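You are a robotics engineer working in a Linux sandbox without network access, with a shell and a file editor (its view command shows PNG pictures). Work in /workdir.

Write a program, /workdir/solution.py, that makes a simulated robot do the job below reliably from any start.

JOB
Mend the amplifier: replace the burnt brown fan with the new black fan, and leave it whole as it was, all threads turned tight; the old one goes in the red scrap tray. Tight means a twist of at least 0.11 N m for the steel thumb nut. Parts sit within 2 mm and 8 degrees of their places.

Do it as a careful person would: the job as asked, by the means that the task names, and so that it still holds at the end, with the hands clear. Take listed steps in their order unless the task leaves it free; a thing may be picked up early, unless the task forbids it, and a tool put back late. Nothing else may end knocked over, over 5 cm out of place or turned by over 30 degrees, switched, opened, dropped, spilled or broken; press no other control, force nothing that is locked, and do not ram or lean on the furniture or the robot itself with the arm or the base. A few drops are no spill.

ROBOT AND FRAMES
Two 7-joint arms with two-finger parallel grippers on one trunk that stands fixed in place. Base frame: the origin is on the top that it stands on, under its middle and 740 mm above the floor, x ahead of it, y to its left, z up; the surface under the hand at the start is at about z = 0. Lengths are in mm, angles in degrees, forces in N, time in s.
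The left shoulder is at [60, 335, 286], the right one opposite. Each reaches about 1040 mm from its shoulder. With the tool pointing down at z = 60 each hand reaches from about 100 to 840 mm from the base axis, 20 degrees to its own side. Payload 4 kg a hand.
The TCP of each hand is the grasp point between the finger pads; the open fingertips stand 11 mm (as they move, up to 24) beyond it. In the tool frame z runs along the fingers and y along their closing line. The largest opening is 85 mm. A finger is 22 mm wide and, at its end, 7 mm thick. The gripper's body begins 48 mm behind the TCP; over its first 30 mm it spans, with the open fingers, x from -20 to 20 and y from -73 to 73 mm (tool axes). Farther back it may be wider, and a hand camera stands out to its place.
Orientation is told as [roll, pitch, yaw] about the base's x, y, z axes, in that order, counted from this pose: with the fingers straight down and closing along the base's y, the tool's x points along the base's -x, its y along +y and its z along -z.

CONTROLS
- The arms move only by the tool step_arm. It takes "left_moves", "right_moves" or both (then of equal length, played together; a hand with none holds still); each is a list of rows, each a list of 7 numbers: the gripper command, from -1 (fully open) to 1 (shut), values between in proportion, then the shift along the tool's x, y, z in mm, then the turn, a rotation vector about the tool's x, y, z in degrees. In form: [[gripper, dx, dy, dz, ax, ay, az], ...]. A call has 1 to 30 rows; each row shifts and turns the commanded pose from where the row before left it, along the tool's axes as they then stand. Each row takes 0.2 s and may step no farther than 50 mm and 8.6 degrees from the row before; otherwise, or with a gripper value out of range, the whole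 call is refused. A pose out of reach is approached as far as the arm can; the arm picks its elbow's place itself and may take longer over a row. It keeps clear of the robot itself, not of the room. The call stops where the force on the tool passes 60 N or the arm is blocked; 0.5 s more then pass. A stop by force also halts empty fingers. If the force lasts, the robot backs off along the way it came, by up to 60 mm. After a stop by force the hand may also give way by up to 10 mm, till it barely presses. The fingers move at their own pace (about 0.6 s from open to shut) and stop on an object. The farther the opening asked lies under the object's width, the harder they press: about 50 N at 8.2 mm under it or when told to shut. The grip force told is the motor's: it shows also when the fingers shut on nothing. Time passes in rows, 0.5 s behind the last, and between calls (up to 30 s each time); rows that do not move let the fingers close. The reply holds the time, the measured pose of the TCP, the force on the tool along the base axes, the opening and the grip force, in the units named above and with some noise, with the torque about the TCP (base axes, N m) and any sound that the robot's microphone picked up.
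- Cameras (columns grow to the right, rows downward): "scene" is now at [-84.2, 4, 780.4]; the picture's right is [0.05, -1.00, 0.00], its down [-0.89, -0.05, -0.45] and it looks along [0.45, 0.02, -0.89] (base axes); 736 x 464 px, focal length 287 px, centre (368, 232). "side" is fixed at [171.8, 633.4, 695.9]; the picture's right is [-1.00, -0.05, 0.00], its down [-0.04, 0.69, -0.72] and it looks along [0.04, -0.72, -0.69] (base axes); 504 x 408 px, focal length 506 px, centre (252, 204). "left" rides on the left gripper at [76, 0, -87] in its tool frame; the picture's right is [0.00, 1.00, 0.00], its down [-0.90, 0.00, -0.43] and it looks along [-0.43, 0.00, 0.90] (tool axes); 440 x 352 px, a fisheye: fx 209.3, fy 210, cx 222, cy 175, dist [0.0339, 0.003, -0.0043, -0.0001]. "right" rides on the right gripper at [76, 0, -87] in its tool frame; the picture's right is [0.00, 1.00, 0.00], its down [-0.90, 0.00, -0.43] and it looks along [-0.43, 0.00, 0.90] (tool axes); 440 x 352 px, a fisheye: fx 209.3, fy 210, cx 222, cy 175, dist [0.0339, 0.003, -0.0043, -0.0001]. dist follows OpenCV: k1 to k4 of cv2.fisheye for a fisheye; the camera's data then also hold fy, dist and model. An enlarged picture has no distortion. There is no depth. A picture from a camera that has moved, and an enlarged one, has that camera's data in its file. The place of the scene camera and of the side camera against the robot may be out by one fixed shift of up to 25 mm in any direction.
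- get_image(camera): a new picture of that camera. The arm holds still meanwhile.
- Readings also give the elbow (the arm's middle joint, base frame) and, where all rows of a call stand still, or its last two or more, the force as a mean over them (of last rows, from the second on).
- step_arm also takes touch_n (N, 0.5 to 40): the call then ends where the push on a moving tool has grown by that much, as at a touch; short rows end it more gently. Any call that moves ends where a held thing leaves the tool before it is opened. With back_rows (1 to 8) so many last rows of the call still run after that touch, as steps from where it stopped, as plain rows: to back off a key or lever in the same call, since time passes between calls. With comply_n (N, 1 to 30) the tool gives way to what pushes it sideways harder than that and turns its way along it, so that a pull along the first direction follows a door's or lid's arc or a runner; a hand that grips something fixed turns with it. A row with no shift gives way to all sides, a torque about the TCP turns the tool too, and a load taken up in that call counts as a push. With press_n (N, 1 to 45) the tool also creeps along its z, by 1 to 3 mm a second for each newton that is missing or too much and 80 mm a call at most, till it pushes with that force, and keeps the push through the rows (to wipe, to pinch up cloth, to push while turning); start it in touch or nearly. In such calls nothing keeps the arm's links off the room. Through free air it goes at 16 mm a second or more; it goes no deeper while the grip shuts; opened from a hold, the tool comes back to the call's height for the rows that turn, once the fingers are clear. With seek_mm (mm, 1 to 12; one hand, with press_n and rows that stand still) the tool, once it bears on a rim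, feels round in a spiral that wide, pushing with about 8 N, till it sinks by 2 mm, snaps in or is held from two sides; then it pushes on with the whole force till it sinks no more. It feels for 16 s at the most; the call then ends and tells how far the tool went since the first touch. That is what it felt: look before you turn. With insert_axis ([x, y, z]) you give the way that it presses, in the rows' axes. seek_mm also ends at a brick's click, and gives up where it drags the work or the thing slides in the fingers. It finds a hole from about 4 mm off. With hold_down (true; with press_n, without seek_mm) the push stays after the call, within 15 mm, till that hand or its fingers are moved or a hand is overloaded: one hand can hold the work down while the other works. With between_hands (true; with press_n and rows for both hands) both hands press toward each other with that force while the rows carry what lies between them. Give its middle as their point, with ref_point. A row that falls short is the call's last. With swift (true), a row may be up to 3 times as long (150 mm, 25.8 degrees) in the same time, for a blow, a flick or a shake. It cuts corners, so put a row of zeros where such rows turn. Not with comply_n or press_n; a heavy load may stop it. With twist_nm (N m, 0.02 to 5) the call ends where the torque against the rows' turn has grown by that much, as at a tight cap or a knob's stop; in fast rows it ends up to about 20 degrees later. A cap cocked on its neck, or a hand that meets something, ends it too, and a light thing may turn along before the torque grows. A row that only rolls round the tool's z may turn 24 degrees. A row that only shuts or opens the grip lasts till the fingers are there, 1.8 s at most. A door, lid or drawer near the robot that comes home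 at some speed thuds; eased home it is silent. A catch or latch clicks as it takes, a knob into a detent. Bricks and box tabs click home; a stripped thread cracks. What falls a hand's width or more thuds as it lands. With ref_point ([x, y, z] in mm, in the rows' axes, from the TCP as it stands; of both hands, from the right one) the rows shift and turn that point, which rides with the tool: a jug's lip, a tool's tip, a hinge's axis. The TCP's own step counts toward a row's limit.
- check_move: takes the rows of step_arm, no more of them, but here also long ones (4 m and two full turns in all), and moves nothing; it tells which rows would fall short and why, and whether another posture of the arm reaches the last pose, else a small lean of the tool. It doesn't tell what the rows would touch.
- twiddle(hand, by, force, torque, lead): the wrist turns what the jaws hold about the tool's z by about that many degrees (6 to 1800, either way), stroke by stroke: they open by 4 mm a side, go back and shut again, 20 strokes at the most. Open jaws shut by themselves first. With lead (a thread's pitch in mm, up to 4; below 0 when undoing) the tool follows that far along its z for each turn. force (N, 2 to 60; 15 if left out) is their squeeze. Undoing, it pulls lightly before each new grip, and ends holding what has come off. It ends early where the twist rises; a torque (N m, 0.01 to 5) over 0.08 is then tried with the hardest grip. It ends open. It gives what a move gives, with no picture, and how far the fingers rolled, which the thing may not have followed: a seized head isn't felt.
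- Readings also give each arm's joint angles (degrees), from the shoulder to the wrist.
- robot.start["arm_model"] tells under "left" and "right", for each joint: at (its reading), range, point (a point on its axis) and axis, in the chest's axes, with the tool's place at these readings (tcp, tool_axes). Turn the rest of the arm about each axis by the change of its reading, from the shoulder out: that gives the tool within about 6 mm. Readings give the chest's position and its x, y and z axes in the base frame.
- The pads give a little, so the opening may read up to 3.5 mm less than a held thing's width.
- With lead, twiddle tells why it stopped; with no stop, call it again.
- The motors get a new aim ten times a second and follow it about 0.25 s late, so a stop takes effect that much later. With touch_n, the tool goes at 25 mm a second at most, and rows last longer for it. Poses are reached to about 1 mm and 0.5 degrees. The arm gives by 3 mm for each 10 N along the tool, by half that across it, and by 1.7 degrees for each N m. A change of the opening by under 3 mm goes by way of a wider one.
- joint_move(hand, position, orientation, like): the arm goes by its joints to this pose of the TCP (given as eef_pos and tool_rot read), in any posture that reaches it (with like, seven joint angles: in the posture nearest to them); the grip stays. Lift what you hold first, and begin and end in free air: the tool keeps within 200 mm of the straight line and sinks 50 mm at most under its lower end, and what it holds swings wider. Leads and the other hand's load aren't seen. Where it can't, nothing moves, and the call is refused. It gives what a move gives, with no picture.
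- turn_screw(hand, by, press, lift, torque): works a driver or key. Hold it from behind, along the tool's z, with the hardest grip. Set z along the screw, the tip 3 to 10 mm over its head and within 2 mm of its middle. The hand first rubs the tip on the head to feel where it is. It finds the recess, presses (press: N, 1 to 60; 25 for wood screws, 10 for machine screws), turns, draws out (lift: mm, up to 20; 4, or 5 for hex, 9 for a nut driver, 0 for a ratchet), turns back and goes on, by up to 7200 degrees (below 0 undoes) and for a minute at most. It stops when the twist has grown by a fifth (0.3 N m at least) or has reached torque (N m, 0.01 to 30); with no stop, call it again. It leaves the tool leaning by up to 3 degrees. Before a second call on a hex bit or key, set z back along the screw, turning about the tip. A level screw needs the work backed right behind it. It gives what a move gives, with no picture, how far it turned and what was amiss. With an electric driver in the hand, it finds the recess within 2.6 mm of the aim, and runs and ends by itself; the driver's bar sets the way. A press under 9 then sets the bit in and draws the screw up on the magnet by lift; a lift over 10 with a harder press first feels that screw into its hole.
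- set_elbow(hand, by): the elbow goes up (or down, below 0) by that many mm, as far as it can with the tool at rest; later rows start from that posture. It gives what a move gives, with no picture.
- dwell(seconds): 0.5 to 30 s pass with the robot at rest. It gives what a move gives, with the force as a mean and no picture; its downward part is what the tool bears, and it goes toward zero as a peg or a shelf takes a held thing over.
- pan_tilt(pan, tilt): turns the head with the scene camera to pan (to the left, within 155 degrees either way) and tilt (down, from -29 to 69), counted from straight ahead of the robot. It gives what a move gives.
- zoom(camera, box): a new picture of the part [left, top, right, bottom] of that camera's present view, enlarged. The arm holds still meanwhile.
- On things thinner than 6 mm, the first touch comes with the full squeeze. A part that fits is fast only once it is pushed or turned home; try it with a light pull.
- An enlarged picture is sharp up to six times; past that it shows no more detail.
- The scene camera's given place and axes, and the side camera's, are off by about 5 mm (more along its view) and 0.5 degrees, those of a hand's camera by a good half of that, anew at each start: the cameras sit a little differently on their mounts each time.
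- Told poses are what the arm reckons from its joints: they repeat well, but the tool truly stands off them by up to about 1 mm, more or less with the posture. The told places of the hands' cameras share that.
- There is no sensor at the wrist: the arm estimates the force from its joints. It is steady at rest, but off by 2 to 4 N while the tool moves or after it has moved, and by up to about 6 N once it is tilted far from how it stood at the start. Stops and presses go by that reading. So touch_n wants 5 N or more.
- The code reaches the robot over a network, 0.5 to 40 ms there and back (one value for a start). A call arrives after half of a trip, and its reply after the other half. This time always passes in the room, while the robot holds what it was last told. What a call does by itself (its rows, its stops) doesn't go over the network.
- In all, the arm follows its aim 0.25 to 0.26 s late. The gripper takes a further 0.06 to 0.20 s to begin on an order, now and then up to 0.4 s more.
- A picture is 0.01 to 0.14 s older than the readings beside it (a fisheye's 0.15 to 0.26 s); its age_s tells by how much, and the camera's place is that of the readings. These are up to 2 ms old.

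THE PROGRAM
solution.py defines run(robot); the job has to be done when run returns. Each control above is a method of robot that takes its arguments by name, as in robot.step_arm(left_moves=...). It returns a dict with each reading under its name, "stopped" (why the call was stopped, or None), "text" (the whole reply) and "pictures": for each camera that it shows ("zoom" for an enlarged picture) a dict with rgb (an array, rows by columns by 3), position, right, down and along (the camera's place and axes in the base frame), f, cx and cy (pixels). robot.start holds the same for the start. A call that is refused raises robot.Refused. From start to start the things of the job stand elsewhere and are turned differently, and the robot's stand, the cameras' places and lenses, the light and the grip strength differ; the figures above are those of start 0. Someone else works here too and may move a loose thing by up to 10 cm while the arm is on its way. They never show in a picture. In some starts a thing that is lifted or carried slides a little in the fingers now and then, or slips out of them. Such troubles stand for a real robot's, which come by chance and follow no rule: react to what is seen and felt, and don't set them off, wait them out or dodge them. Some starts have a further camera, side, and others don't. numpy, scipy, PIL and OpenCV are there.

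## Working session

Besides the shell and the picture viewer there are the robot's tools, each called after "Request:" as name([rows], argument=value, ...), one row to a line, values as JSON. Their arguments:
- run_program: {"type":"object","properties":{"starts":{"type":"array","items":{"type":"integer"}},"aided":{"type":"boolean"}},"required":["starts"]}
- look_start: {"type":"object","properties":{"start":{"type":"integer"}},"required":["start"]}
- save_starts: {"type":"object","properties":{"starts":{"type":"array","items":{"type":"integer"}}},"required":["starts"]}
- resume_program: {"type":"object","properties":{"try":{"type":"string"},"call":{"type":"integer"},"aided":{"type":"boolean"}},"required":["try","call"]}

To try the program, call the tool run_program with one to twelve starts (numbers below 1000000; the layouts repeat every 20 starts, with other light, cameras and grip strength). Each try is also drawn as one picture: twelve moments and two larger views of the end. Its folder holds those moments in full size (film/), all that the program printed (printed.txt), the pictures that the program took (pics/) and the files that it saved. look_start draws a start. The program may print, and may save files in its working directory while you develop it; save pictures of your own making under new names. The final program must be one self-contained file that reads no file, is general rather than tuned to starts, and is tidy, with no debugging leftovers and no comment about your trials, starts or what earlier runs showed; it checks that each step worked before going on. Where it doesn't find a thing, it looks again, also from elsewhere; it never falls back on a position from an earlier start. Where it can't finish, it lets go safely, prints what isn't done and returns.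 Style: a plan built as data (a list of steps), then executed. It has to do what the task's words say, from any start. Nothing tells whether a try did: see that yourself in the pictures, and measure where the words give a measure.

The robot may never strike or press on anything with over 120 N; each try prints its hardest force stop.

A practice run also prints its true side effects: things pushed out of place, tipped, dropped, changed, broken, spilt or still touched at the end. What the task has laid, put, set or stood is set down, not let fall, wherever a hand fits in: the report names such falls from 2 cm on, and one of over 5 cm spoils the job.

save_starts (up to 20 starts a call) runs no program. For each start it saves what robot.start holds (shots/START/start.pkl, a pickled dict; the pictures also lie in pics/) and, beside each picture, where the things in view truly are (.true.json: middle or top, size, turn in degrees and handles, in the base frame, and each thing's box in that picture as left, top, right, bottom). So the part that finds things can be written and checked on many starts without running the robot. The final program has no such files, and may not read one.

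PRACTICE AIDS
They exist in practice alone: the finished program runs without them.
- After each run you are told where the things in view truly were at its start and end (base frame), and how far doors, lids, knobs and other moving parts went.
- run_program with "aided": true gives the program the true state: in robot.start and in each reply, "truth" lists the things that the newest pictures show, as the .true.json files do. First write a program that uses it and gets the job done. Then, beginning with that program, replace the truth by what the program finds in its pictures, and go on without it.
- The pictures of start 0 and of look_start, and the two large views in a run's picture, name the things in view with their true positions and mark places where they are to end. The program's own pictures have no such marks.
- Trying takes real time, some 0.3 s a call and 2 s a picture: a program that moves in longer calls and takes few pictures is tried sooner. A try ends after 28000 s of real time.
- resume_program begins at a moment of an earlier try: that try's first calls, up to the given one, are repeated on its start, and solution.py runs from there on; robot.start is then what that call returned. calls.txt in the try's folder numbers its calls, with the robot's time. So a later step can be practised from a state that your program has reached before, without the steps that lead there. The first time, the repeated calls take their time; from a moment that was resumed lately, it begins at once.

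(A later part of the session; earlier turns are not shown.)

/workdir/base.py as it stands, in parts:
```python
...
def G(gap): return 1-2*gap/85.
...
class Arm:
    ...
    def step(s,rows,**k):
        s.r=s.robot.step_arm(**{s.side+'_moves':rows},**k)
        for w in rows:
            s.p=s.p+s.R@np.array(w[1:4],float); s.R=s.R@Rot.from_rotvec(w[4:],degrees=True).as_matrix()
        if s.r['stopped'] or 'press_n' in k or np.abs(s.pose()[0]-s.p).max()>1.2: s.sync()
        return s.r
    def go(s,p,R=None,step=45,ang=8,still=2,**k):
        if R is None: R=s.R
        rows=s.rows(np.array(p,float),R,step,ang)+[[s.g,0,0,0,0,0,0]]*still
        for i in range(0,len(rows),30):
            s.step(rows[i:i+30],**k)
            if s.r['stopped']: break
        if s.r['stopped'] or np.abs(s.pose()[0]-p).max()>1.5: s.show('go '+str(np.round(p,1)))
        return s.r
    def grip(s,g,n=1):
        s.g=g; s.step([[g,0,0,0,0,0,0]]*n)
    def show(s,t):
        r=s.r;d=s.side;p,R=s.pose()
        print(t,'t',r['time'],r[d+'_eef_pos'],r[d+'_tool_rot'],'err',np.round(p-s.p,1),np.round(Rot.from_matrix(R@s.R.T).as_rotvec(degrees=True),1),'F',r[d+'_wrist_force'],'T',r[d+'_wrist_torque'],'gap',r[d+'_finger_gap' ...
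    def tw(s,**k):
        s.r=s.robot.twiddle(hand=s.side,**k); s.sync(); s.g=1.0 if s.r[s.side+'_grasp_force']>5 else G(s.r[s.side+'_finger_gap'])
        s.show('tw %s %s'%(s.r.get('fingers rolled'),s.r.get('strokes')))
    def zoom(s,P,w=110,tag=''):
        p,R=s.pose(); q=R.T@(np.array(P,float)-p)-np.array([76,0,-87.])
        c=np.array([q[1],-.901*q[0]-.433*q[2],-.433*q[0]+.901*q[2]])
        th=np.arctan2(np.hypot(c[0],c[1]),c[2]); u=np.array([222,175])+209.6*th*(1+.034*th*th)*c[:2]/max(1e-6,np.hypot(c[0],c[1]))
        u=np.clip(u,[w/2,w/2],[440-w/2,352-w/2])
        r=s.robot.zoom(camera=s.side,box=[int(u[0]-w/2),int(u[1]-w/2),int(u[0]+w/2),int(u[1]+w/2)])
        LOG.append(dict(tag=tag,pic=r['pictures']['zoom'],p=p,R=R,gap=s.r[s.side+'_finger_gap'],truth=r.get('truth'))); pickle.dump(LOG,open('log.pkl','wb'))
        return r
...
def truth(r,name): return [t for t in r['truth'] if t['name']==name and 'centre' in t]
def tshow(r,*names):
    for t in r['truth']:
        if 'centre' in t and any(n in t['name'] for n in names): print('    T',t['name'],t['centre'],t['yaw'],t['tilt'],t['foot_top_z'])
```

View /workdir/v/a.png

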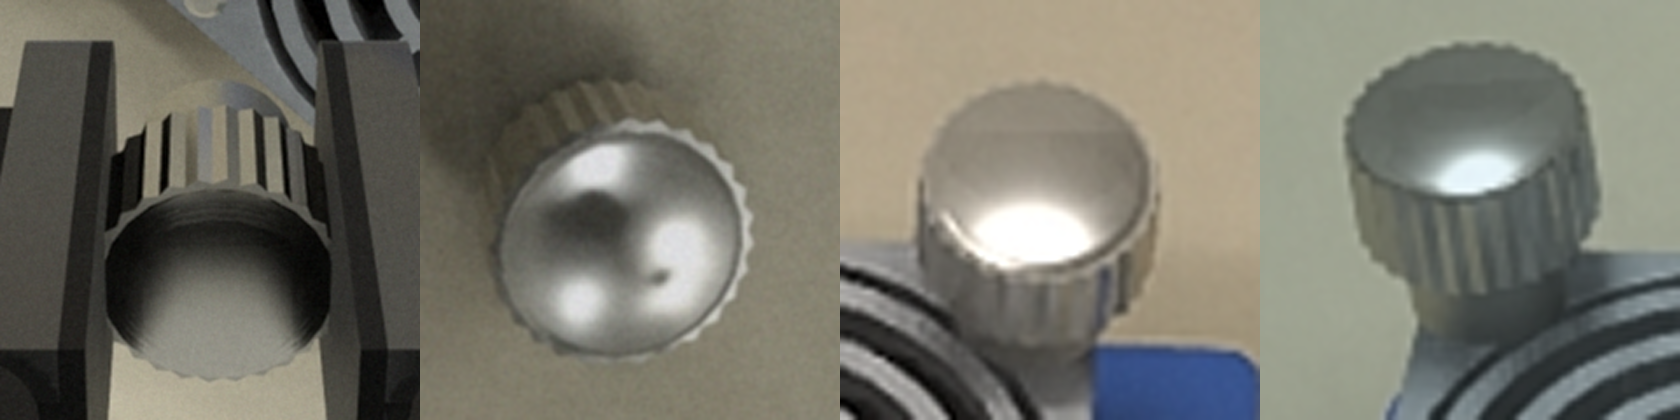

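```bash
cd /workdir; sed -n '79,84p' runs/006_start0/calls.txt; cat > e6.py <<'E'
def run(robot):
    L=Arm(robot,'left'); L.show('begin'); t0=time.time()
    n=[346.7,-0.3]
    L.go([*n,108],step=10); L.go([*n,95],step=1,touch_n=6,still=0)
    tshow(L.zoom(L.p-[0,0,15],90,'on'),'amp','nut')
    L.step([[1,0,0,0,0,0,-5]]*2+[[1,0,0,0,0,0,10]]*3)
    L.g=G(26); L.step([[L.g,0,0,0,0,0,0]]*2+[[L.g,0,0,0,0,0,-20]]*14)
    L.go([*n,100.7])
    for i in range(10):
        L.grip(1,2)
        L.step([[1,0,0,0.7*15/360,0,0,15]]*19,twist_nm=0.08); L.show('turn %d'%i)
        if i in (0,4,7) or L.r['stopped']: tshow(L.zoom(L.p-[0,0,15],130,'turn'),'amp','nut')
        if L.r['stopped']: print(L.r['stopped']); break
        L.g=G(26); L.step([[L.g,0,0,0,0,0,0]]*2+[[L.g,0,0,0,0,0,-19]]*15)
    for i in range(8):
        L.step([[1,0,0,0,0,0,4]]+[[1,0,0,0,0,0,0]]*2); L.show('more')
        if i%2: tshow(L.zoom(L.p-[0,0,15],130,'more'),'amp','nut')
    print([l for l in L.r['text'].split('\n') if not l.startswith(('right','chest','head','left_'))])
E
sed -i "s/    for t in r\['truth'\]:/    for t in r['truth']:\n        if t['name']=='steel thumb nut' and t['centre'][2]<30: continue/" base.py
cat base.py e6.py > solution.py
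```

```text
79 221.3 s step_arm
80 226.0 s step_arm
81 227.9 s step_arm
82 229.4 s step_arm
83 229.4 s zoom
84 231.1 s step_arm
```

Request:
resume_program(try="006_start0", call=82, aided=true)

```text
start 0: the program ran to its end; ended at 262 s after 25 calls; force stops 0; side effects: amp nut1 is still touched; picture: runs/008_start0/film.png
truly, at the start (base frame, mm): new black fan middle [204.0, 251.0, 16.0], turned 114.0 degrees; grey fan guard middle [329.0, 20.0, 69.0], turned -90.0 degrees; steel thumb nut middle [309.0, 40.0, 82.0], turned -90.0 degrees; steel thumb nut middle [349.0, 0.0, 82.0], turned -90.0 degrees; burnt brown fan middle [329.0, 20.0, 55.0], turned -90.0 degrees; red scrap tray top [319.0, -195.0, 14.0], turned -90.0 degrees; red scrap tray middle [319.0, -194.0, 21.0], turned -90.0 degrees; amplifier heat sink middle [329.0, 20.0, 43.0], turned -90.0 degrees; beige work board middle [346.0, 70.0, 6.0], turned -82.0 degrees; red trackball ball middle [602.0, 366.0, 24.0], turned -6.0 degrees; small white dish middle [602.0, 366.0, 10.0], turned -6.0 degrees; folded teal t-shirt middle [330.0, -453.0, 29.0], turned -179.0 degrees
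truly, at the end (base frame, mm): new black fan middle [204.0, 250.0, 16.0], turned 114.0 degrees; grey fan guard middle [326.0, 20.0, 69.0], turned -90.0 degrees; steel thumb nut middle [299.0, 170.0, 16.0], turned -179.0 degrees; steel thumb nut middle [346.0, -1.0, 85.0], turned 172.0 degrees; burnt brown fan middle [326.0, 20.0, 55.0], turned -90.0 degrees; red scrap tray top [319.0, -195.0, 14.0], turned -90.0 degrees; amplifier heat sink middle [326.0, 20.0, 43.0], turned -90.0 degrees; beige work board middle [346.0, 70.0, 6.0], turned -82.0 degrees; red scrap tray middle [319.0, -194.0, 21.0], turned -90.0 degrees; folded teal t-shirt middle [330.0, -453.0, 29.0], turned -179.0 degrees; folded teal t-shirt middle [334.0, -459.0, 9.0], turned 179.0 degrees; grey t-shirt middle [614.0, -449.0, 54.0], its own corners (two of the hem, then the upper outer ends) [[697.0, -487.0, 2.0], [672.0, -470.0, 2.0], [703.0, -400.0, 26.0], [692.0, -407.0, 1.0]], the middle of its top edge [584.0, -439.0, 88.0], 10% lying open
 -0.3  0.2] [ 0.   0.  -0.2] F [1.0, -0.1, -0.2] T [-0.02, -0.14, 0.17] gap 17.7 50.2 j7 88.0 
    T steel thumb nut [346.0, 0.0, 86.0] -142.0 0 [77.0, 95.0]
    T amplifier heat sink [326.0, 20.0, 43.0] -91.0 0 [7.0, 80.0]
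turn 1 t 253.2 [347.0, -0.4, 100.6] [0.1, 0.2, -69.2] err [0. 0. 0.] [0. 0. 0.] F [1.8, -0.8, -0.6] T [0.04, -0.11, 0.05] gap 17.7 49.6 j7 -113.8 stopped in row 3 (left hand): the torque grew by t
    T steel thumb nut [347.0, 0.0, 86.0] -156.0 0 [76.0, 95.0]
    T amplifier heat sink [327.0, 20.0, 43.0] -90.0 0 [7.0, 80.0]
stopped in row 3 (left hand): the torque grew by the amount asked; the commanded pose is now the measured one
more t 254.3 [346.8, -0.4, 100.7] [0.2, 0.2, -73.4] err [-0.2  0.   0.1] [ 0.  -0.1 -0.2] F [3.6, -0.7, 0.6] T [-0.05, -0.07, 0.15] gap 17.7 49.6 j7 -110.3 
more t 255.4 [346.8, -0.4, 100.7] [0.1, 0.2, -77.2] err [-0.2  0.   0.1] [-0. -0. -0.] F [3.8, -0.3, -1.6] T [0.2, 0.03, 0.01] gap 17.7 50.0 j7 -107.1 
    T steel thumb nut [346.0, 0.0, 86.0] -164.0 0 [77.0, 95.0]
    T amplifier heat sink [326.0, 20.0, 43.0] -90.0 0 [7.0, 80.0]
more t 256.5 [346.7, -0.4, 100.7] [0.2, 0.3, -81.3] err [-0.3  0.   0.1] [ 0.1 -0.1 -0.1] F [3.0, -1.1, 0.2] T [0.13, -0.1, 0.2] gap 17.7 49.6 j7 -103.7 
more t 257.6 [346.7, -0.5, 100.7] [0.2, 0.3, -85.3] err [-0.3 -0.1  0.1] [ 0.1 -0.2 -0.1] F [2.8, 2.0, -0.8] T [-0.3, -0.18, 0.05] gap 17.7 50.0 j7 -100.3 
    T steel thumb nut [346.0, 0.0, 86.0] -172.0 0 [77.0, 95.0]
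    T amplifier heat sink [326.0, 20.0, 43.0] -90.0 0 [7.0, 80.0]
more t 258.7 [346.9, -0.6, 100.5] [0.0, 0.3, -89.2] err [-0.1 -0.2 -0.1] [0.1 0.  0. ] F [1.1, 3.3, -0.3] T [-0.49, -0.12, 0.12] gap 17.7 49.8 j7 -97.0 
more t 259.8 [346.9, -0.6, 100.5] [0.0, 0.3, -93.3] err [-0.1 -0.2 -0.1] [ 0.1  0.  -0.1] F [-0.1, 1.6, -0.9] T [-0.13, -0.12, 0.12] gap 17.7 49.5 j7 -93.6 
    T steel thumb nut [346.0, -1.0, 85.0] 180.0 0 [76.0, 94.0]
    T amplifier heat sink [326.0, 20.0, 43.0] -90.0 0 [7.0, 80.0]
more t 260.9 [346.9, -0.6, 100.5] [0.0, 0.3, -97.2] err [-0.1 -0.2 -0.1] [ 0.1 -0.   0. ] F [-0.6, 0.2, 0.7] T [0.0, -0.18, 0.07] gap 17.7 49.9 j7 -90.5 
more t 262.1 [346.9, -0.6, 100.5] [0.0, 0.3, -101.3] err [-0.1 -0.2 -0.1] [ 0.1 -0.  -0.1] F [-0.3, -1.3, -0.1] T [0.23, -0.2, -0.01] gap 17.7 49.9 j7 -87.1 
    T steel thumb nut [346.0, -1.0, 85.0] 172.0 0 [76.0, 94.0]
    T amplifier heat sink [326.0, 20.0, 43.0] -90.0 0 [7.0, 80.0]
['time: 262.1', "left joints allow a turn about the tool's z of: [360.0, -110.0]"]
```

```bash
cd /workdir; D=$(ls -d runs/* | tail -1); sed 's/err \[[^]]*\] \[[^]]*\] //' $D/printed.txt | cut -c1-200 | head -34
```

```text
begin t 229.4 [347.0, 0.1, 124.7] [-0.1, -0.1, 45.0] F [0.1, 0.0, -1.1] T [0.03, -0.06, 0.06] gap 17.3 50.1 j7 44.1 
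go [ 3.467e+02 -3.000e-01  9.500e+01] t 233.1 [346.8, -0.3, 100.6] [-0.1, -0.1, 45.0] F [-0.4, -0.6, 1.5] T [0.12, -0.18, 0.17] gap 17.3 49.8 j7 42.3 stopped in row 9 (left hand): the force on the too
    T steel thumb nut [346.0, 0.0, 86.0] 170.0 0 [77.0, 95.0]
    T amplifier heat sink [326.0, 20.0, 43.0] -90.0 0 [7.0, 80.0]
turn 0 t 246.1 [346.8, -0.6, 100.3] [0.0, -0.1, 19.8] F [1.0, -0.1, -0.2] T [-0.02, -0.14, 0.17] gap 17.7 50.2 j7 88.0 
    T steel thumb nut [346.0, 0.0, 86.0] -142.0 0 [77.0, 95.0]
    T amplifier heat sink [326.0, 20.0, 43.0] -91.0 0 [7.0, 80.0]
turn 1 t 253.2 [347.0, -0.4, 100.6] [0.1, 0.2, -69.2] F [1.8, -0.8, -0.6] T [0.04, -0.11, 0.05] gap 17.7 49.6 j7 -113.8 stopped in row 3 (left hand): the torque grew by t
    T steel thumb nut [347.0, 0.0, 86.0] -156.0 0 [76.0, 95.0]
    T amplifier heat sink [327.0, 20.0, 43.0] -90.0 0 [7.0, 80.0]
stopped in row 3 (left hand): the torque grew by the amount asked; the commanded pose is now the measured one
more t 254.3 [346.8, -0.4, 100.7] [0.2, 0.2, -73.4] F [3.6, -0.7, 0.6] T [-0.05, -0.07, 0.15] gap 17.7 49.6 j7 -110.3 
more t 255.4 [346.8, -0.4, 100.7] [0.1, 0.2, -77.2] F [3.8, -0.3, -1.6] T [0.2, 0.03, 0.01] gap 17.7 50.0 j7 -107.1 
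    T steel thumb nut [346.0, 0.0, 86.0] -164.0 0 [77.0, 95.0]
    T amplifier heat sink [326.0, 20.0, 43.0] -90.0 0 [7.0, 80.0]
more t 256.5 [346.7, -0.4, 100.7] [0.2, 0.3, -81.3] F [3.0, -1.1, 0.2] T [0.13, -0.1, 0.2] gap 17.7 49.6 j7 -103.7 
more t 257.6 [346.7, -0.5, 100.7] [0.2, 0.3, -85.3] F [2.8, 2.0, -0.8] T [-0.3, -0.18, 0.05] gap 17.7 50.0 j7 -100.3 
    T steel thumb nut [346.0, 0.0, 86.0] -172.0 0 [77.0, 95.0]
    T amplifier heat sink [326.0, 20.0, 43.0] -90.0 0 [7.0, 80.0]
more t 258.7 [346.9, -0.6, 100.5] [0.0, 0.3, -89.2] F [1.1, 3.3, -0.3] T [-0.49, -0.12, 0.12] gap 17.7 49.8 j7 -97.0 
more t 259.8 [346.9, -0.6, 100.5] [0.0, 0.3, -93.3] F [-0.1, 1.6, -0.9] T [-0.13, -0.12, 0.12] gap 17.7 49.5 j7 -93.6 
    T steel thumb nut [346.0, -1.0, 85.0] 180.0 0 [76.0, 94.0]
    T amplifier heat sink [326.0, 20.0, 43.0] -90.0 0 [7.0, 80.0]
more t 260.9 [346.9, -0.6, 100.5] [0.0, 0.3, -97.2] F [-0.6, 0.2, 0.7] T [0.0, -0.18, 0.07] gap 17.7 49.9 j7 -90.5 
more t 262.1 [346.9, -0.6, 100.5] [0.0, 0.3, -101.3] F [-0.3, -1.3, -0.1] T [0.23, -0.2, -0.01] gap 17.7 49.9 j7 -87.1 
    T steel thumb nut [346.0, -1.0, 85.0] 172.0 0 [76.0, 94.0]
    T amplifier heat sink [326.0, 20.0, 43.0] -90.0 0 [7.0, 80.0]
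['time: 262.1', "left joints allow a turn about the tool's z of: [360.0, -110.0]"]
```

```bash
cd /workdir; tail -2 runs/008_start0/calls.txt; cat > e7.py <<'E'
def tz(L,n=6):
    v=[L.robot.get_image(camera='left').get('left_wrist_torque')] if 0 else []
    for i in range(n):
        L.r=L.robot.dwell(seconds=0.5); v.append(L.r['left_wrist_torque'][2])
    return np.round([np.mean(v),np.std(v)],3)
def st(L,t,n=0):
    q=tz(L,n) if n else L.r['left_wrist_torque'][2]
    r=L.r; print(t,r['time'],r['left_tool_rot'][2],'Tz',q,[(x['name'][:3],x['centre'],x['yaw']) for x in r['truth'] if x['name'][:3] in('ste','amp') and x['centre'][2]>30],r['stopped'] or '',[l for l in r['text'].split('\n') if not l.startswith(('right','chest','head','left','time'))] or '')
def run(robot):
    L=Arm(robot,'left'); n=[346.7,-0.4]
    L.zoom(L.p-[0,0,15],130,'turn')
    L.step([[1,0,0,0.45,0,0,20]]*1+[[1,0,0,0,0,0,20]]*11); st(L,'240')
    for i in range(4):
        L.g=G(26); L.step([[L.g,0,0,0,0,0,0]]*2+[[L.g,0,0,0,0,0,-19]]*15)
        L.step([[1,0,0,0,0,0,0]]*2+[[1,0,0,0.7*19/360,0,0,19]]*15); st(L,'stroke')
    L.g=G(26); L.step([[L.g,0,0,0,0,0,0]]*2+[[L.g,0,0,0,0,0,-19]]*15)
    L.step([[1,0,0,0,0,0,0]]*2+[[1,0,0,0.7*19/360,0,0,19]]*12); st(L,'1608',4)
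    L.g=G(26); L.step([[L.g,0,0,0,0,0,0]]*2+[[L.g,0,0,0,0,0,-19]]*12); L.grip(1,2)
    for i in range(19):
        L.step([[1,0,0,0,0,0,7.5]]*2); st(L,str(1608+15*(i+1)),2)
    L.zoom(L.p-[0,0,15],130,'turn')
E
cat base.py e7.py > solution.py
```

```text
106 262.1 s step_arm
107 262.1 s zoom
```

Request:
resume_program(try="008_start0", call=106, aided=true)

```text
start 0: the program ran to its end; ended at 379 s after 76 calls; force stops 0; side effects: amp nut1 is still touched; picture: runs/009_start0/film.png
truly, at the start (base frame, mm): new black fan middle [204.0, 251.0, 16.0], turned 114.0 degrees; grey fan guard middle [329.0, 20.0, 69.0], turned -90.0 degrees; steel thumb nut middle [309.0, 40.0, 82.0], turned -90.0 degrees; steel thumb nut middle [349.0, 0.0, 82.0], turned -90.0 degrees; burnt brown fan middle [329.0, 20.0, 55.0], turned -90.0 degrees; red scrap tray top [319.0, -195.0, 14.0], turned -90.0 degrees; red scrap tray middle [319.0, -194.0, 21.0], turned -90.0 degrees; amplifier heat sink middle [329.0, 20.0, 43.0], turned -90.0 degrees; beige work board middle [346.0, 70.0, 6.0], turned -82.0 degrees; red trackball ball middle [602.0, 366.0, 24.0], turned -6.0 degrees; small white dish middle [602.0, 366.0, 10.0], turned -6.0 degrees; folded teal t-shirt middle [330.0, -453.0, 29.0], turned -179.0 degrees
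truly, at the end (base frame, mm): new black fan middle [203.0, 251.0, 16.0], turned 114.0 degrees; grey fan guard middle [336.0, 28.0, 69.0], turned -118.0 degrees; steel thumb nut middle [298.0, 170.0, 16.0], turned -179.0 degrees; steel thumb nut middle [345.0, 0.0, 82.0], turned 102.0 degrees; burnt brown fan middle [336.0, 28.0, 55.0], turned -118.0 degrees; red scrap tray top [319.0, -194.0, 14.0], turned -90.0 degrees; amplifier heat sink middle [337.0, 27.0, 43.0], turned -118.0 degrees; beige work board middle [346.0, 70.0, 6.0], turned -82.0 degrees; red scrap tray middle [319.0, -194.0, 21.0], turned -90.0 degrees; folded teal t-shirt middle [330.0, -453.0, 29.0], turned -179.0 degrees; folded teal t-shirt middle [334.0, -459.0, 9.0], turned 179.0 degrees; grey t-shirt middle [614.0, -449.0, 54.0], its own corners (two of the hem, then the upper outer ends) [[697.0, -487.0, 2.0], [672.0, -470.0, 2.0], [703.0, -400.0, 26.0], [692.0, -407.0, 1.0]], the middle of its top edge [584.0, -439.0, 88.0], 10% lying open
z 0.03 [('ste', [346.0, 0.0, 84.0], 81.0), ('amp', [327.0, 21.0, 43.0], -93.0)]  
stroke 295.9 18.7 Tz 0.01 [('ste', [347.0, 0.0, 84.0], 158.0), ('amp', [329.0, 22.0, 44.0], -95.0)]  
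stroke 305.9 18.6 Tz -0.04 [('ste', [347.0, 1.0, 83.0], -127.0), ('amp', [329.0, 24.0, 43.0], -98.0)]  
1608 318.8 75.5 Tz [0.098 0.015] [('ste', [346.0, -1.0, 82.0], 2.0), ('amp', [330.0, 22.0, 43.0], -100.0)]  
1623 326.7 -71.1 Tz [0.24 0.  ] [('ste', [346.0, -1.0, 82.0], -13.0), ('amp', [330.0, 22.0, 43.0], -100.0)]  
1638 329.6 -86.3 Tz [-0.04  0.  ] [('ste', [346.0, -1.0, 82.0], -28.0), ('amp', [330.0, 22.0, 43.0], -100.0)]  
1653 332.5 -101.3 Tz [0.165 0.005] [('ste', [346.0, -1.0, 82.0], -43.0), ('amp', [330.0, 22.0, 43.0], -100.0)]  
1668 335.6 -116.5 Tz [0.1 0. ] [('ste', [345.0, -2.0, 82.0], -58.0), ('amp', [329.0, 22.0, 43.0], -101.0)]  
1683 338.6 -131.3 Tz [0.09 0.  ] [('ste', [345.0, -2.0, 82.0], -73.0), ('amp', [329.0, 22.0, 43.0], -101.0)]  
1698 341.5 -146.2 Tz [0.175 0.005] [('ste', [345.0, -1.0, 82.0], -88.0), ('amp', [329.0, 22.0, 43.0], -101.0)]  
1713 344.4 -161.5 Tz [0.26 0.  ] [('ste', [345.0, -1.0, 82.0], -103.0), ('amp', [329.0, 22.0, 43.0], -101.0)]  
1728 347.3 -176.5 Tz [0.125 0.005] [('ste', [345.0, -1.0, 82.0], -118.0), ('amp', [329.0, 22.0, 43.0], -101.0)]  
1743 350.2 168.6 Tz [0.04 0.01] [('ste', [345.0, -1.0, 82.0], -133.0), ('amp', [329.0, 22.0, 43.0], -101.0)]  
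1758 353.1 153.7 Tz [0.11 0.  ] [('ste', [345.0, -1.0, 82.0], -148.0), ('amp', [329.0, 22.0, 43.0], -101.0)]  
1773 356.0 138.6 Tz [0.215 0.005] [('ste', [345.0, 0.0, 82.0], -163.0), ('amp', [329.0, 23.0, 43.0], -101.0)]  
1788 358.9 123.7 Tz [0.12 0.01] [('ste', [345.0, -1.0, 82.0], -178.0), ('amp', [329.0, 23.0, 43.0], -101.0)]  
1803 361.8 108.8 Tz [0.125 0.005] [('ste', [345.0, -1.0, 82.0], 167.0), ('amp', [329.0, 23.0, 43.0], -101.0)]  
1818 364.7 93.5 Tz [0.18 0.01] [('ste', [345.0, 0.0, 82.0], 151.0), ('amp', [329.0, 23.0, 43.0], -101.0)]  
1833 367.6 78.4 Tz [0.31 0.01] [('ste', [344.0, 0.0, 82.0], 136.0), ('amp', [329.0, 24.0, 44.0], -102.0)]  
1848 370.6 63.6 Tz [0.205 0.005] [('ste', [344.0, 1.0, 82.0], 123.0), ('amp', [328.0, 25.0, 44.0], -103.0)]  
1863 373.5 48.8 Tz [0.115 0.035] [('ste', [346.0, 1.0, 82.0], 110.0), ('amp', [334.0, 27.0, 43.0], -110.0)]  
1878 376.4 33.9 Tz [0.28 0.01] [('ste', [346.0, 0.0, 82.0], 105.0), ('amp', [337.0, 27.0, 43.0], -116.0)]  
1893 379.3 18.8 Tz [0.02 0.03] [('ste', [345.0, 0.0, 82.0], 102.0), ('amp', [337.0, 27.0, 43.0], -118.0)]
```

```bash
cd /workdir; D=$(ls -d runs/* | tail -1); cut -c1-200 $D/printed.txt | head -14
```

```text
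240 265.6 18.5 Tz 0.12 [('ste', [347.0, 1.0, 85.0], -67.0), ('amp', [327.0, 21.0, 43.0], -91.0)]  
stroke 275.6 18.7 Tz 0.23 [('ste', [346.0, 0.0, 84.0], 8.0), ('amp', [327.0, 21.0, 43.0], -92.0)]  
stroke 286.1 18.8 Tz 0.03 [('ste', [346.0, 0.0, 84.0], 81.0), ('amp', [327.0, 21.0, 43.0], -93.0)]  
stroke 295.9 18.7 Tz 0.01 [('ste', [347.0, 0.0, 84.0], 158.0), ('amp', [329.0, 22.0, 44.0], -95.0)]  
stroke 305.9 18.6 Tz -0.04 [('ste', [347.0, 1.0, 83.0], -127.0), ('amp', [329.0, 24.0, 43.0], -98.0)]  
1608 318.8 75.5 Tz [0.098 0.015] [('ste', [346.0, -1.0, 82.0], 2.0), ('amp', [330.0, 22.0, 43.0], -100.0)]  
1623 326.7 -71.1 Tz [0.24 0.  ] [('ste', [346.0, -1.0, 82.0], -13.0), ('amp', [330.0, 22.0, 43.0], -100.0)]  
1638 329.6 -86.3 Tz [-0.04  0.  ] [('ste', [346.0, -1.0, 82.0], -28.0), ('amp', [330.0, 22.0, 43.0], -100.0)]  
1653 332.5 -101.3 Tz [0.165 0.005] [('ste', [346.0, -1.0, 82.0], -43.0), ('amp', [330.0, 22.0, 43.0], -100.0)]  
1668 335.6 -116.5 Tz [0.1 0. ] [('ste', [345.0, -2.0, 82.0], -58.0), ('amp', [329.0, 22.0, 43.0], -101.0)]  
1683 338.6 -131.3 Tz [0.09 0.  ] [('ste', [345.0, -2.0, 82.0], -73.0), ('amp', [329.0, 22.0, 43.0], -101.0)]  
1698 341.5 -146.2 Tz [0.175 0.005] [('ste', [345.0, -1.0, 82.0], -88.0), ('amp', [329.0, 22.0, 43.0], -101.0)]  
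1713 344.4 -161.5 Tz [0.26 0.  ] [('ste', [345.0, -1.0, 82.0], -103.0), ('amp', [329.0, 22.0, 43.0], -101.0)]  
1728 347.3 -176.5 Tz [0.125 0.005] [('ste', [345.0, -1.0, 82.0], -118.0), ('amp', [329.0, 22.0, 43.0], -101.0)]  
```

```bash
cd /workdir; tail -2 runs/009_start0/calls.txt; cat > e8.py <<'E'
def st(L,t):
    r=L.r; n=[x for x in r['truth'] if x['name'][:3]=='ste' and x['centre'][2]>30][0]; a=truth(r,'amplifier heat sink')[0]
    print(t,r['time'],r['left_eef_pos'],'yaw',r['left_tool_rot'][2],'Fz',r['left_wrist_force'][2],'Tz',r['left_wrist_torque'][2],'nut',n['centre'],n['yaw'],'amp',a['centre'],a['yaw'],'REL',(n['yaw']-a['yaw'])%360,[l for l in r['text'].split('\n') if not l.startswith(('right','chest','head','left','time'))] or '')
    return n['centre']
def run(robot):
    L=Arm(robot,'left')
    L.zoom(L.p-[0,0,15],130,'turn'); L.grip(G(26)); L.step([[L.g,0,0,0,0,0,-20]]*8); c=st(L,'begin')
    for tq in (0.05,0.11,0.15,0.2,0.3):
        L.go([c[0]+.3,c[1],100.5]); L.grip(1,2)
        L.step([[1,0,0,0,0,0,-15]]*5); st(L,'undone')
        L.tw(by=150,torque=tq,lead=0.7); c=st(L,'tw %.2f'%tq)
        y=L.r['left_tool_rot'][2]%360
        L.grip(G(26)); n=int(abs(170-y)/20)+1; L.step([[L.g,0,0,0,0,0,(y-170)/n]]*n)
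E
sed -i "s/^        s.show('tw %s/        0 and s.show('tw %s/" base.py
cat base.py e8.py > solution.py
```

```text
181 379.3 s dwell
182 379.3 s zoom
```

Request:
resume_program(try="009_start0", call=181, aided=true)

```text
start 0: the program ran to its end; ended at 471 s after 33 calls; force stops 0; side effects: none; picture: runs/010_start0/film.png
truly, at the start (base frame, mm): new black fan middle [204.0, 251.0, 16.0], turned 114.0 degrees; grey fan guard middle [329.0, 20.0, 69.0], turned -90.0 degrees; steel thumb nut middle [309.0, 40.0, 82.0], turned -90.0 degrees; steel thumb nut middle [349.0, 0.0, 82.0], turned -90.0 degrees; burnt brown fan middle [329.0, 20.0, 55.0], turned -90.0 degrees; red scrap tray top [319.0, -195.0, 14.0], turned -90.0 degrees; red scrap tray middle [319.0, -194.0, 21.0], turned -90.0 degrees; amplifier heat sink middle [329.0, 20.0, 43.0], turned -90.0 degrees; beige work board middle [346.0, 70.0, 6.0], turned -82.0 degrees; red trackball ball middle [602.0, 366.0, 24.0], turned -6.0 degrees; small white dish middle [602.0, 366.0, 10.0], turned -6.0 degrees; folded teal t-shirt middle [330.0, -453.0, 29.0], turned -179.0 degrees
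truly, at the end (base frame, mm): new black fan middle [203.0, 251.0, 16.0], turned 114.0 degrees; grey fan guard middle [320.0, 14.0, 69.0], turned -76.0 degrees; steel thumb nut middle [298.0, 170.0, 16.0], turned -179.0 degrees; steel thumb nut middle [345.0, 0.0, 82.0], turned 143.0 degrees; burnt brown fan middle [320.0, 14.0, 55.0], turned -76.0 degrees; red scrap tray top [319.0, -194.0, 14.0], turned -90.0 degrees; amplifier heat sink middle [320.0, 14.0, 43.0], turned -76.0 degrees; beige work board middle [346.0, 70.0, 6.0], turned -82.0 degrees; red scrap tray middle [319.0, -193.0, 21.0], turned -90.0 degrees; folded teal t-shirt middle [330.0, -453.0, 29.0], turned -179.0 degrees; folded teal t-shirt middle [334.0, -459.0, 9.0], turned 179.0 degrees; grey t-shirt middle [614.0, -449.0, 54.0], its own corners (two of the hem, then the upper outer ends) [[697.0, -487.0, 2.0], [672.0, -470.0, 2.0], [703.0, -400.0, 26.0], [692.0, -407.0, 1.0]], the middle of its top edge [584.0, -439.0, 88.0], 10% lying open
begin 382.9 [346.1, -0.9, 100.1] yaw 178.8 Fz 0.9 Tz 0.08 nut [345.0, 0.0, 82.0] 102.0 amp [337.0, 27.0, 43.0] -118.0 REL 220.0 
undone 386.8 [344.8, -0.7, 101.1] yaw -106.4 Fz -0.6 Tz 0.11 nut [344.0, -1.0, 82.0] 171.0 amp [320.0, 14.0, 43.0] -77.0 REL 248.0 
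tw 0.05 397.5 [345.0, -0.6, 101.0] yaw -107.9 Fz -1.2 Tz 0.19 nut [344.0, -1.0, 82.0] 170.0 amp [321.0, 14.0, 43.0] -77.0 REL 247.0 ['fingers rolled: 0.0', 'strokes: 2', 'stopped: the twist at the wrist rose to the torque asked for']
undone 403.6 [344.9, -1.7, 100.6] yaw -114.7 Fz 0.5 Tz 0.13 nut [345.0, -1.0, 82.0] -115.0 amp [321.0, 14.0, 43.0] -77.0 REL 322.0 
tw 0.11 417.0 [345.0, -1.2, 100.3] yaw 164.0 Fz 0.0 Tz 0.17 nut [345.0, -1.0, 82.0] 163.0 amp [321.0, 14.0, 43.0] -77.0 REL 240.0 ['fingers rolled: 69.0', 'strokes: 3', 'stopped: the twist at the wrist rose to the torque asked for']
undone 422.2 [345.4, -1.3, 100.7] yaw -115.0 Fz 0.0 Tz 0.19 nut [345.0, -1.0, 82.0] -124.0 amp [321.0, 14.0, 43.0] -77.0 REL 313.0 
tw 0.15 435.2 [345.3, -1.2, 100.5] yaw 168.4 Fz -1.5 Tz 0.11 nut [345.0, -1.0, 82.0] 157.0 amp [321.0, 14.0, 43.0] -77.0 REL 234.0 ['fingers rolled: 70.0', 'strokes: 3', 'stopped: the twist at the wrist rose to the torque asked for']
undone 440.7 [345.4, -1.4, 100.6] yaw -115.1 Fz 0.1 Tz 0.04 nut [345.0, -1.0, 82.0] -128.0 amp [321.0, 14.0, 43.0] -77.0 REL 309.0 
tw 0.20 454.6 [345.4, -1.3, 100.4] yaw 154.7 Fz -0.7 Tz 0.12 nut [345.0, -1.0, 82.0] 145.0 amp [321.0, 14.0, 43.0] -77.0 REL 222.0 ['fingers rolled: 69.0', 'strokes: 3', 'stopped: the twist at the wrist rose to the torque asked for']
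undone 460.0 [345.4, -0.5, 101.3] yaw -114.9 Fz 1.7 Tz 0.21 nut [345.0, 0.0, 82.0] -151.0 amp [320.0, 14.0, 43.0] -74.0 REL 283.0 
tw 0.30 468.9 [345.1, -0.4, 100.5] yaw 95.1 Fz -0.7 Tz 0.21 nut [345.0, 0.0, 82.0] 143.0 amp [320.0, 14.0, 43.0] -76.0 REL 219.0 ['fingers rolled: 150.0', 'strokes: 2']
```

```bash
cd /workdir; D=$(ls -d runs/* | tail -1); cut -c1-300 $D/printed.txt | head -3
```

```text
begin 382.9 [346.1, -0.9, 100.1] yaw 178.8 Fz 0.9 Tz 0.08 nut [345.0, 0.0, 82.0] 102.0 amp [337.0, 27.0, 43.0] -118.0 REL 220.0 
undone 386.8 [344.8, -0.7, 101.1] yaw -106.4 Fz -0.6 Tz 0.11 nut [344.0, -1.0, 82.0] 171.0 amp [320.0, 14.0, 43.0] -77.0 REL 248.0 
tw 0.05 397.5 [345.0, -0.6, 101.0] yaw -107.9 Fz -1.2 Tz 0.19 nut [344.0, -1.0, 82.0] 170.0 amp [321.0, 14.0, 43.0] -77.0 REL 247.0 ['fingers rolled: 0.0', 'strokes: 2', 'stopped: the twist at the wrist rose to the torque asked for']
```

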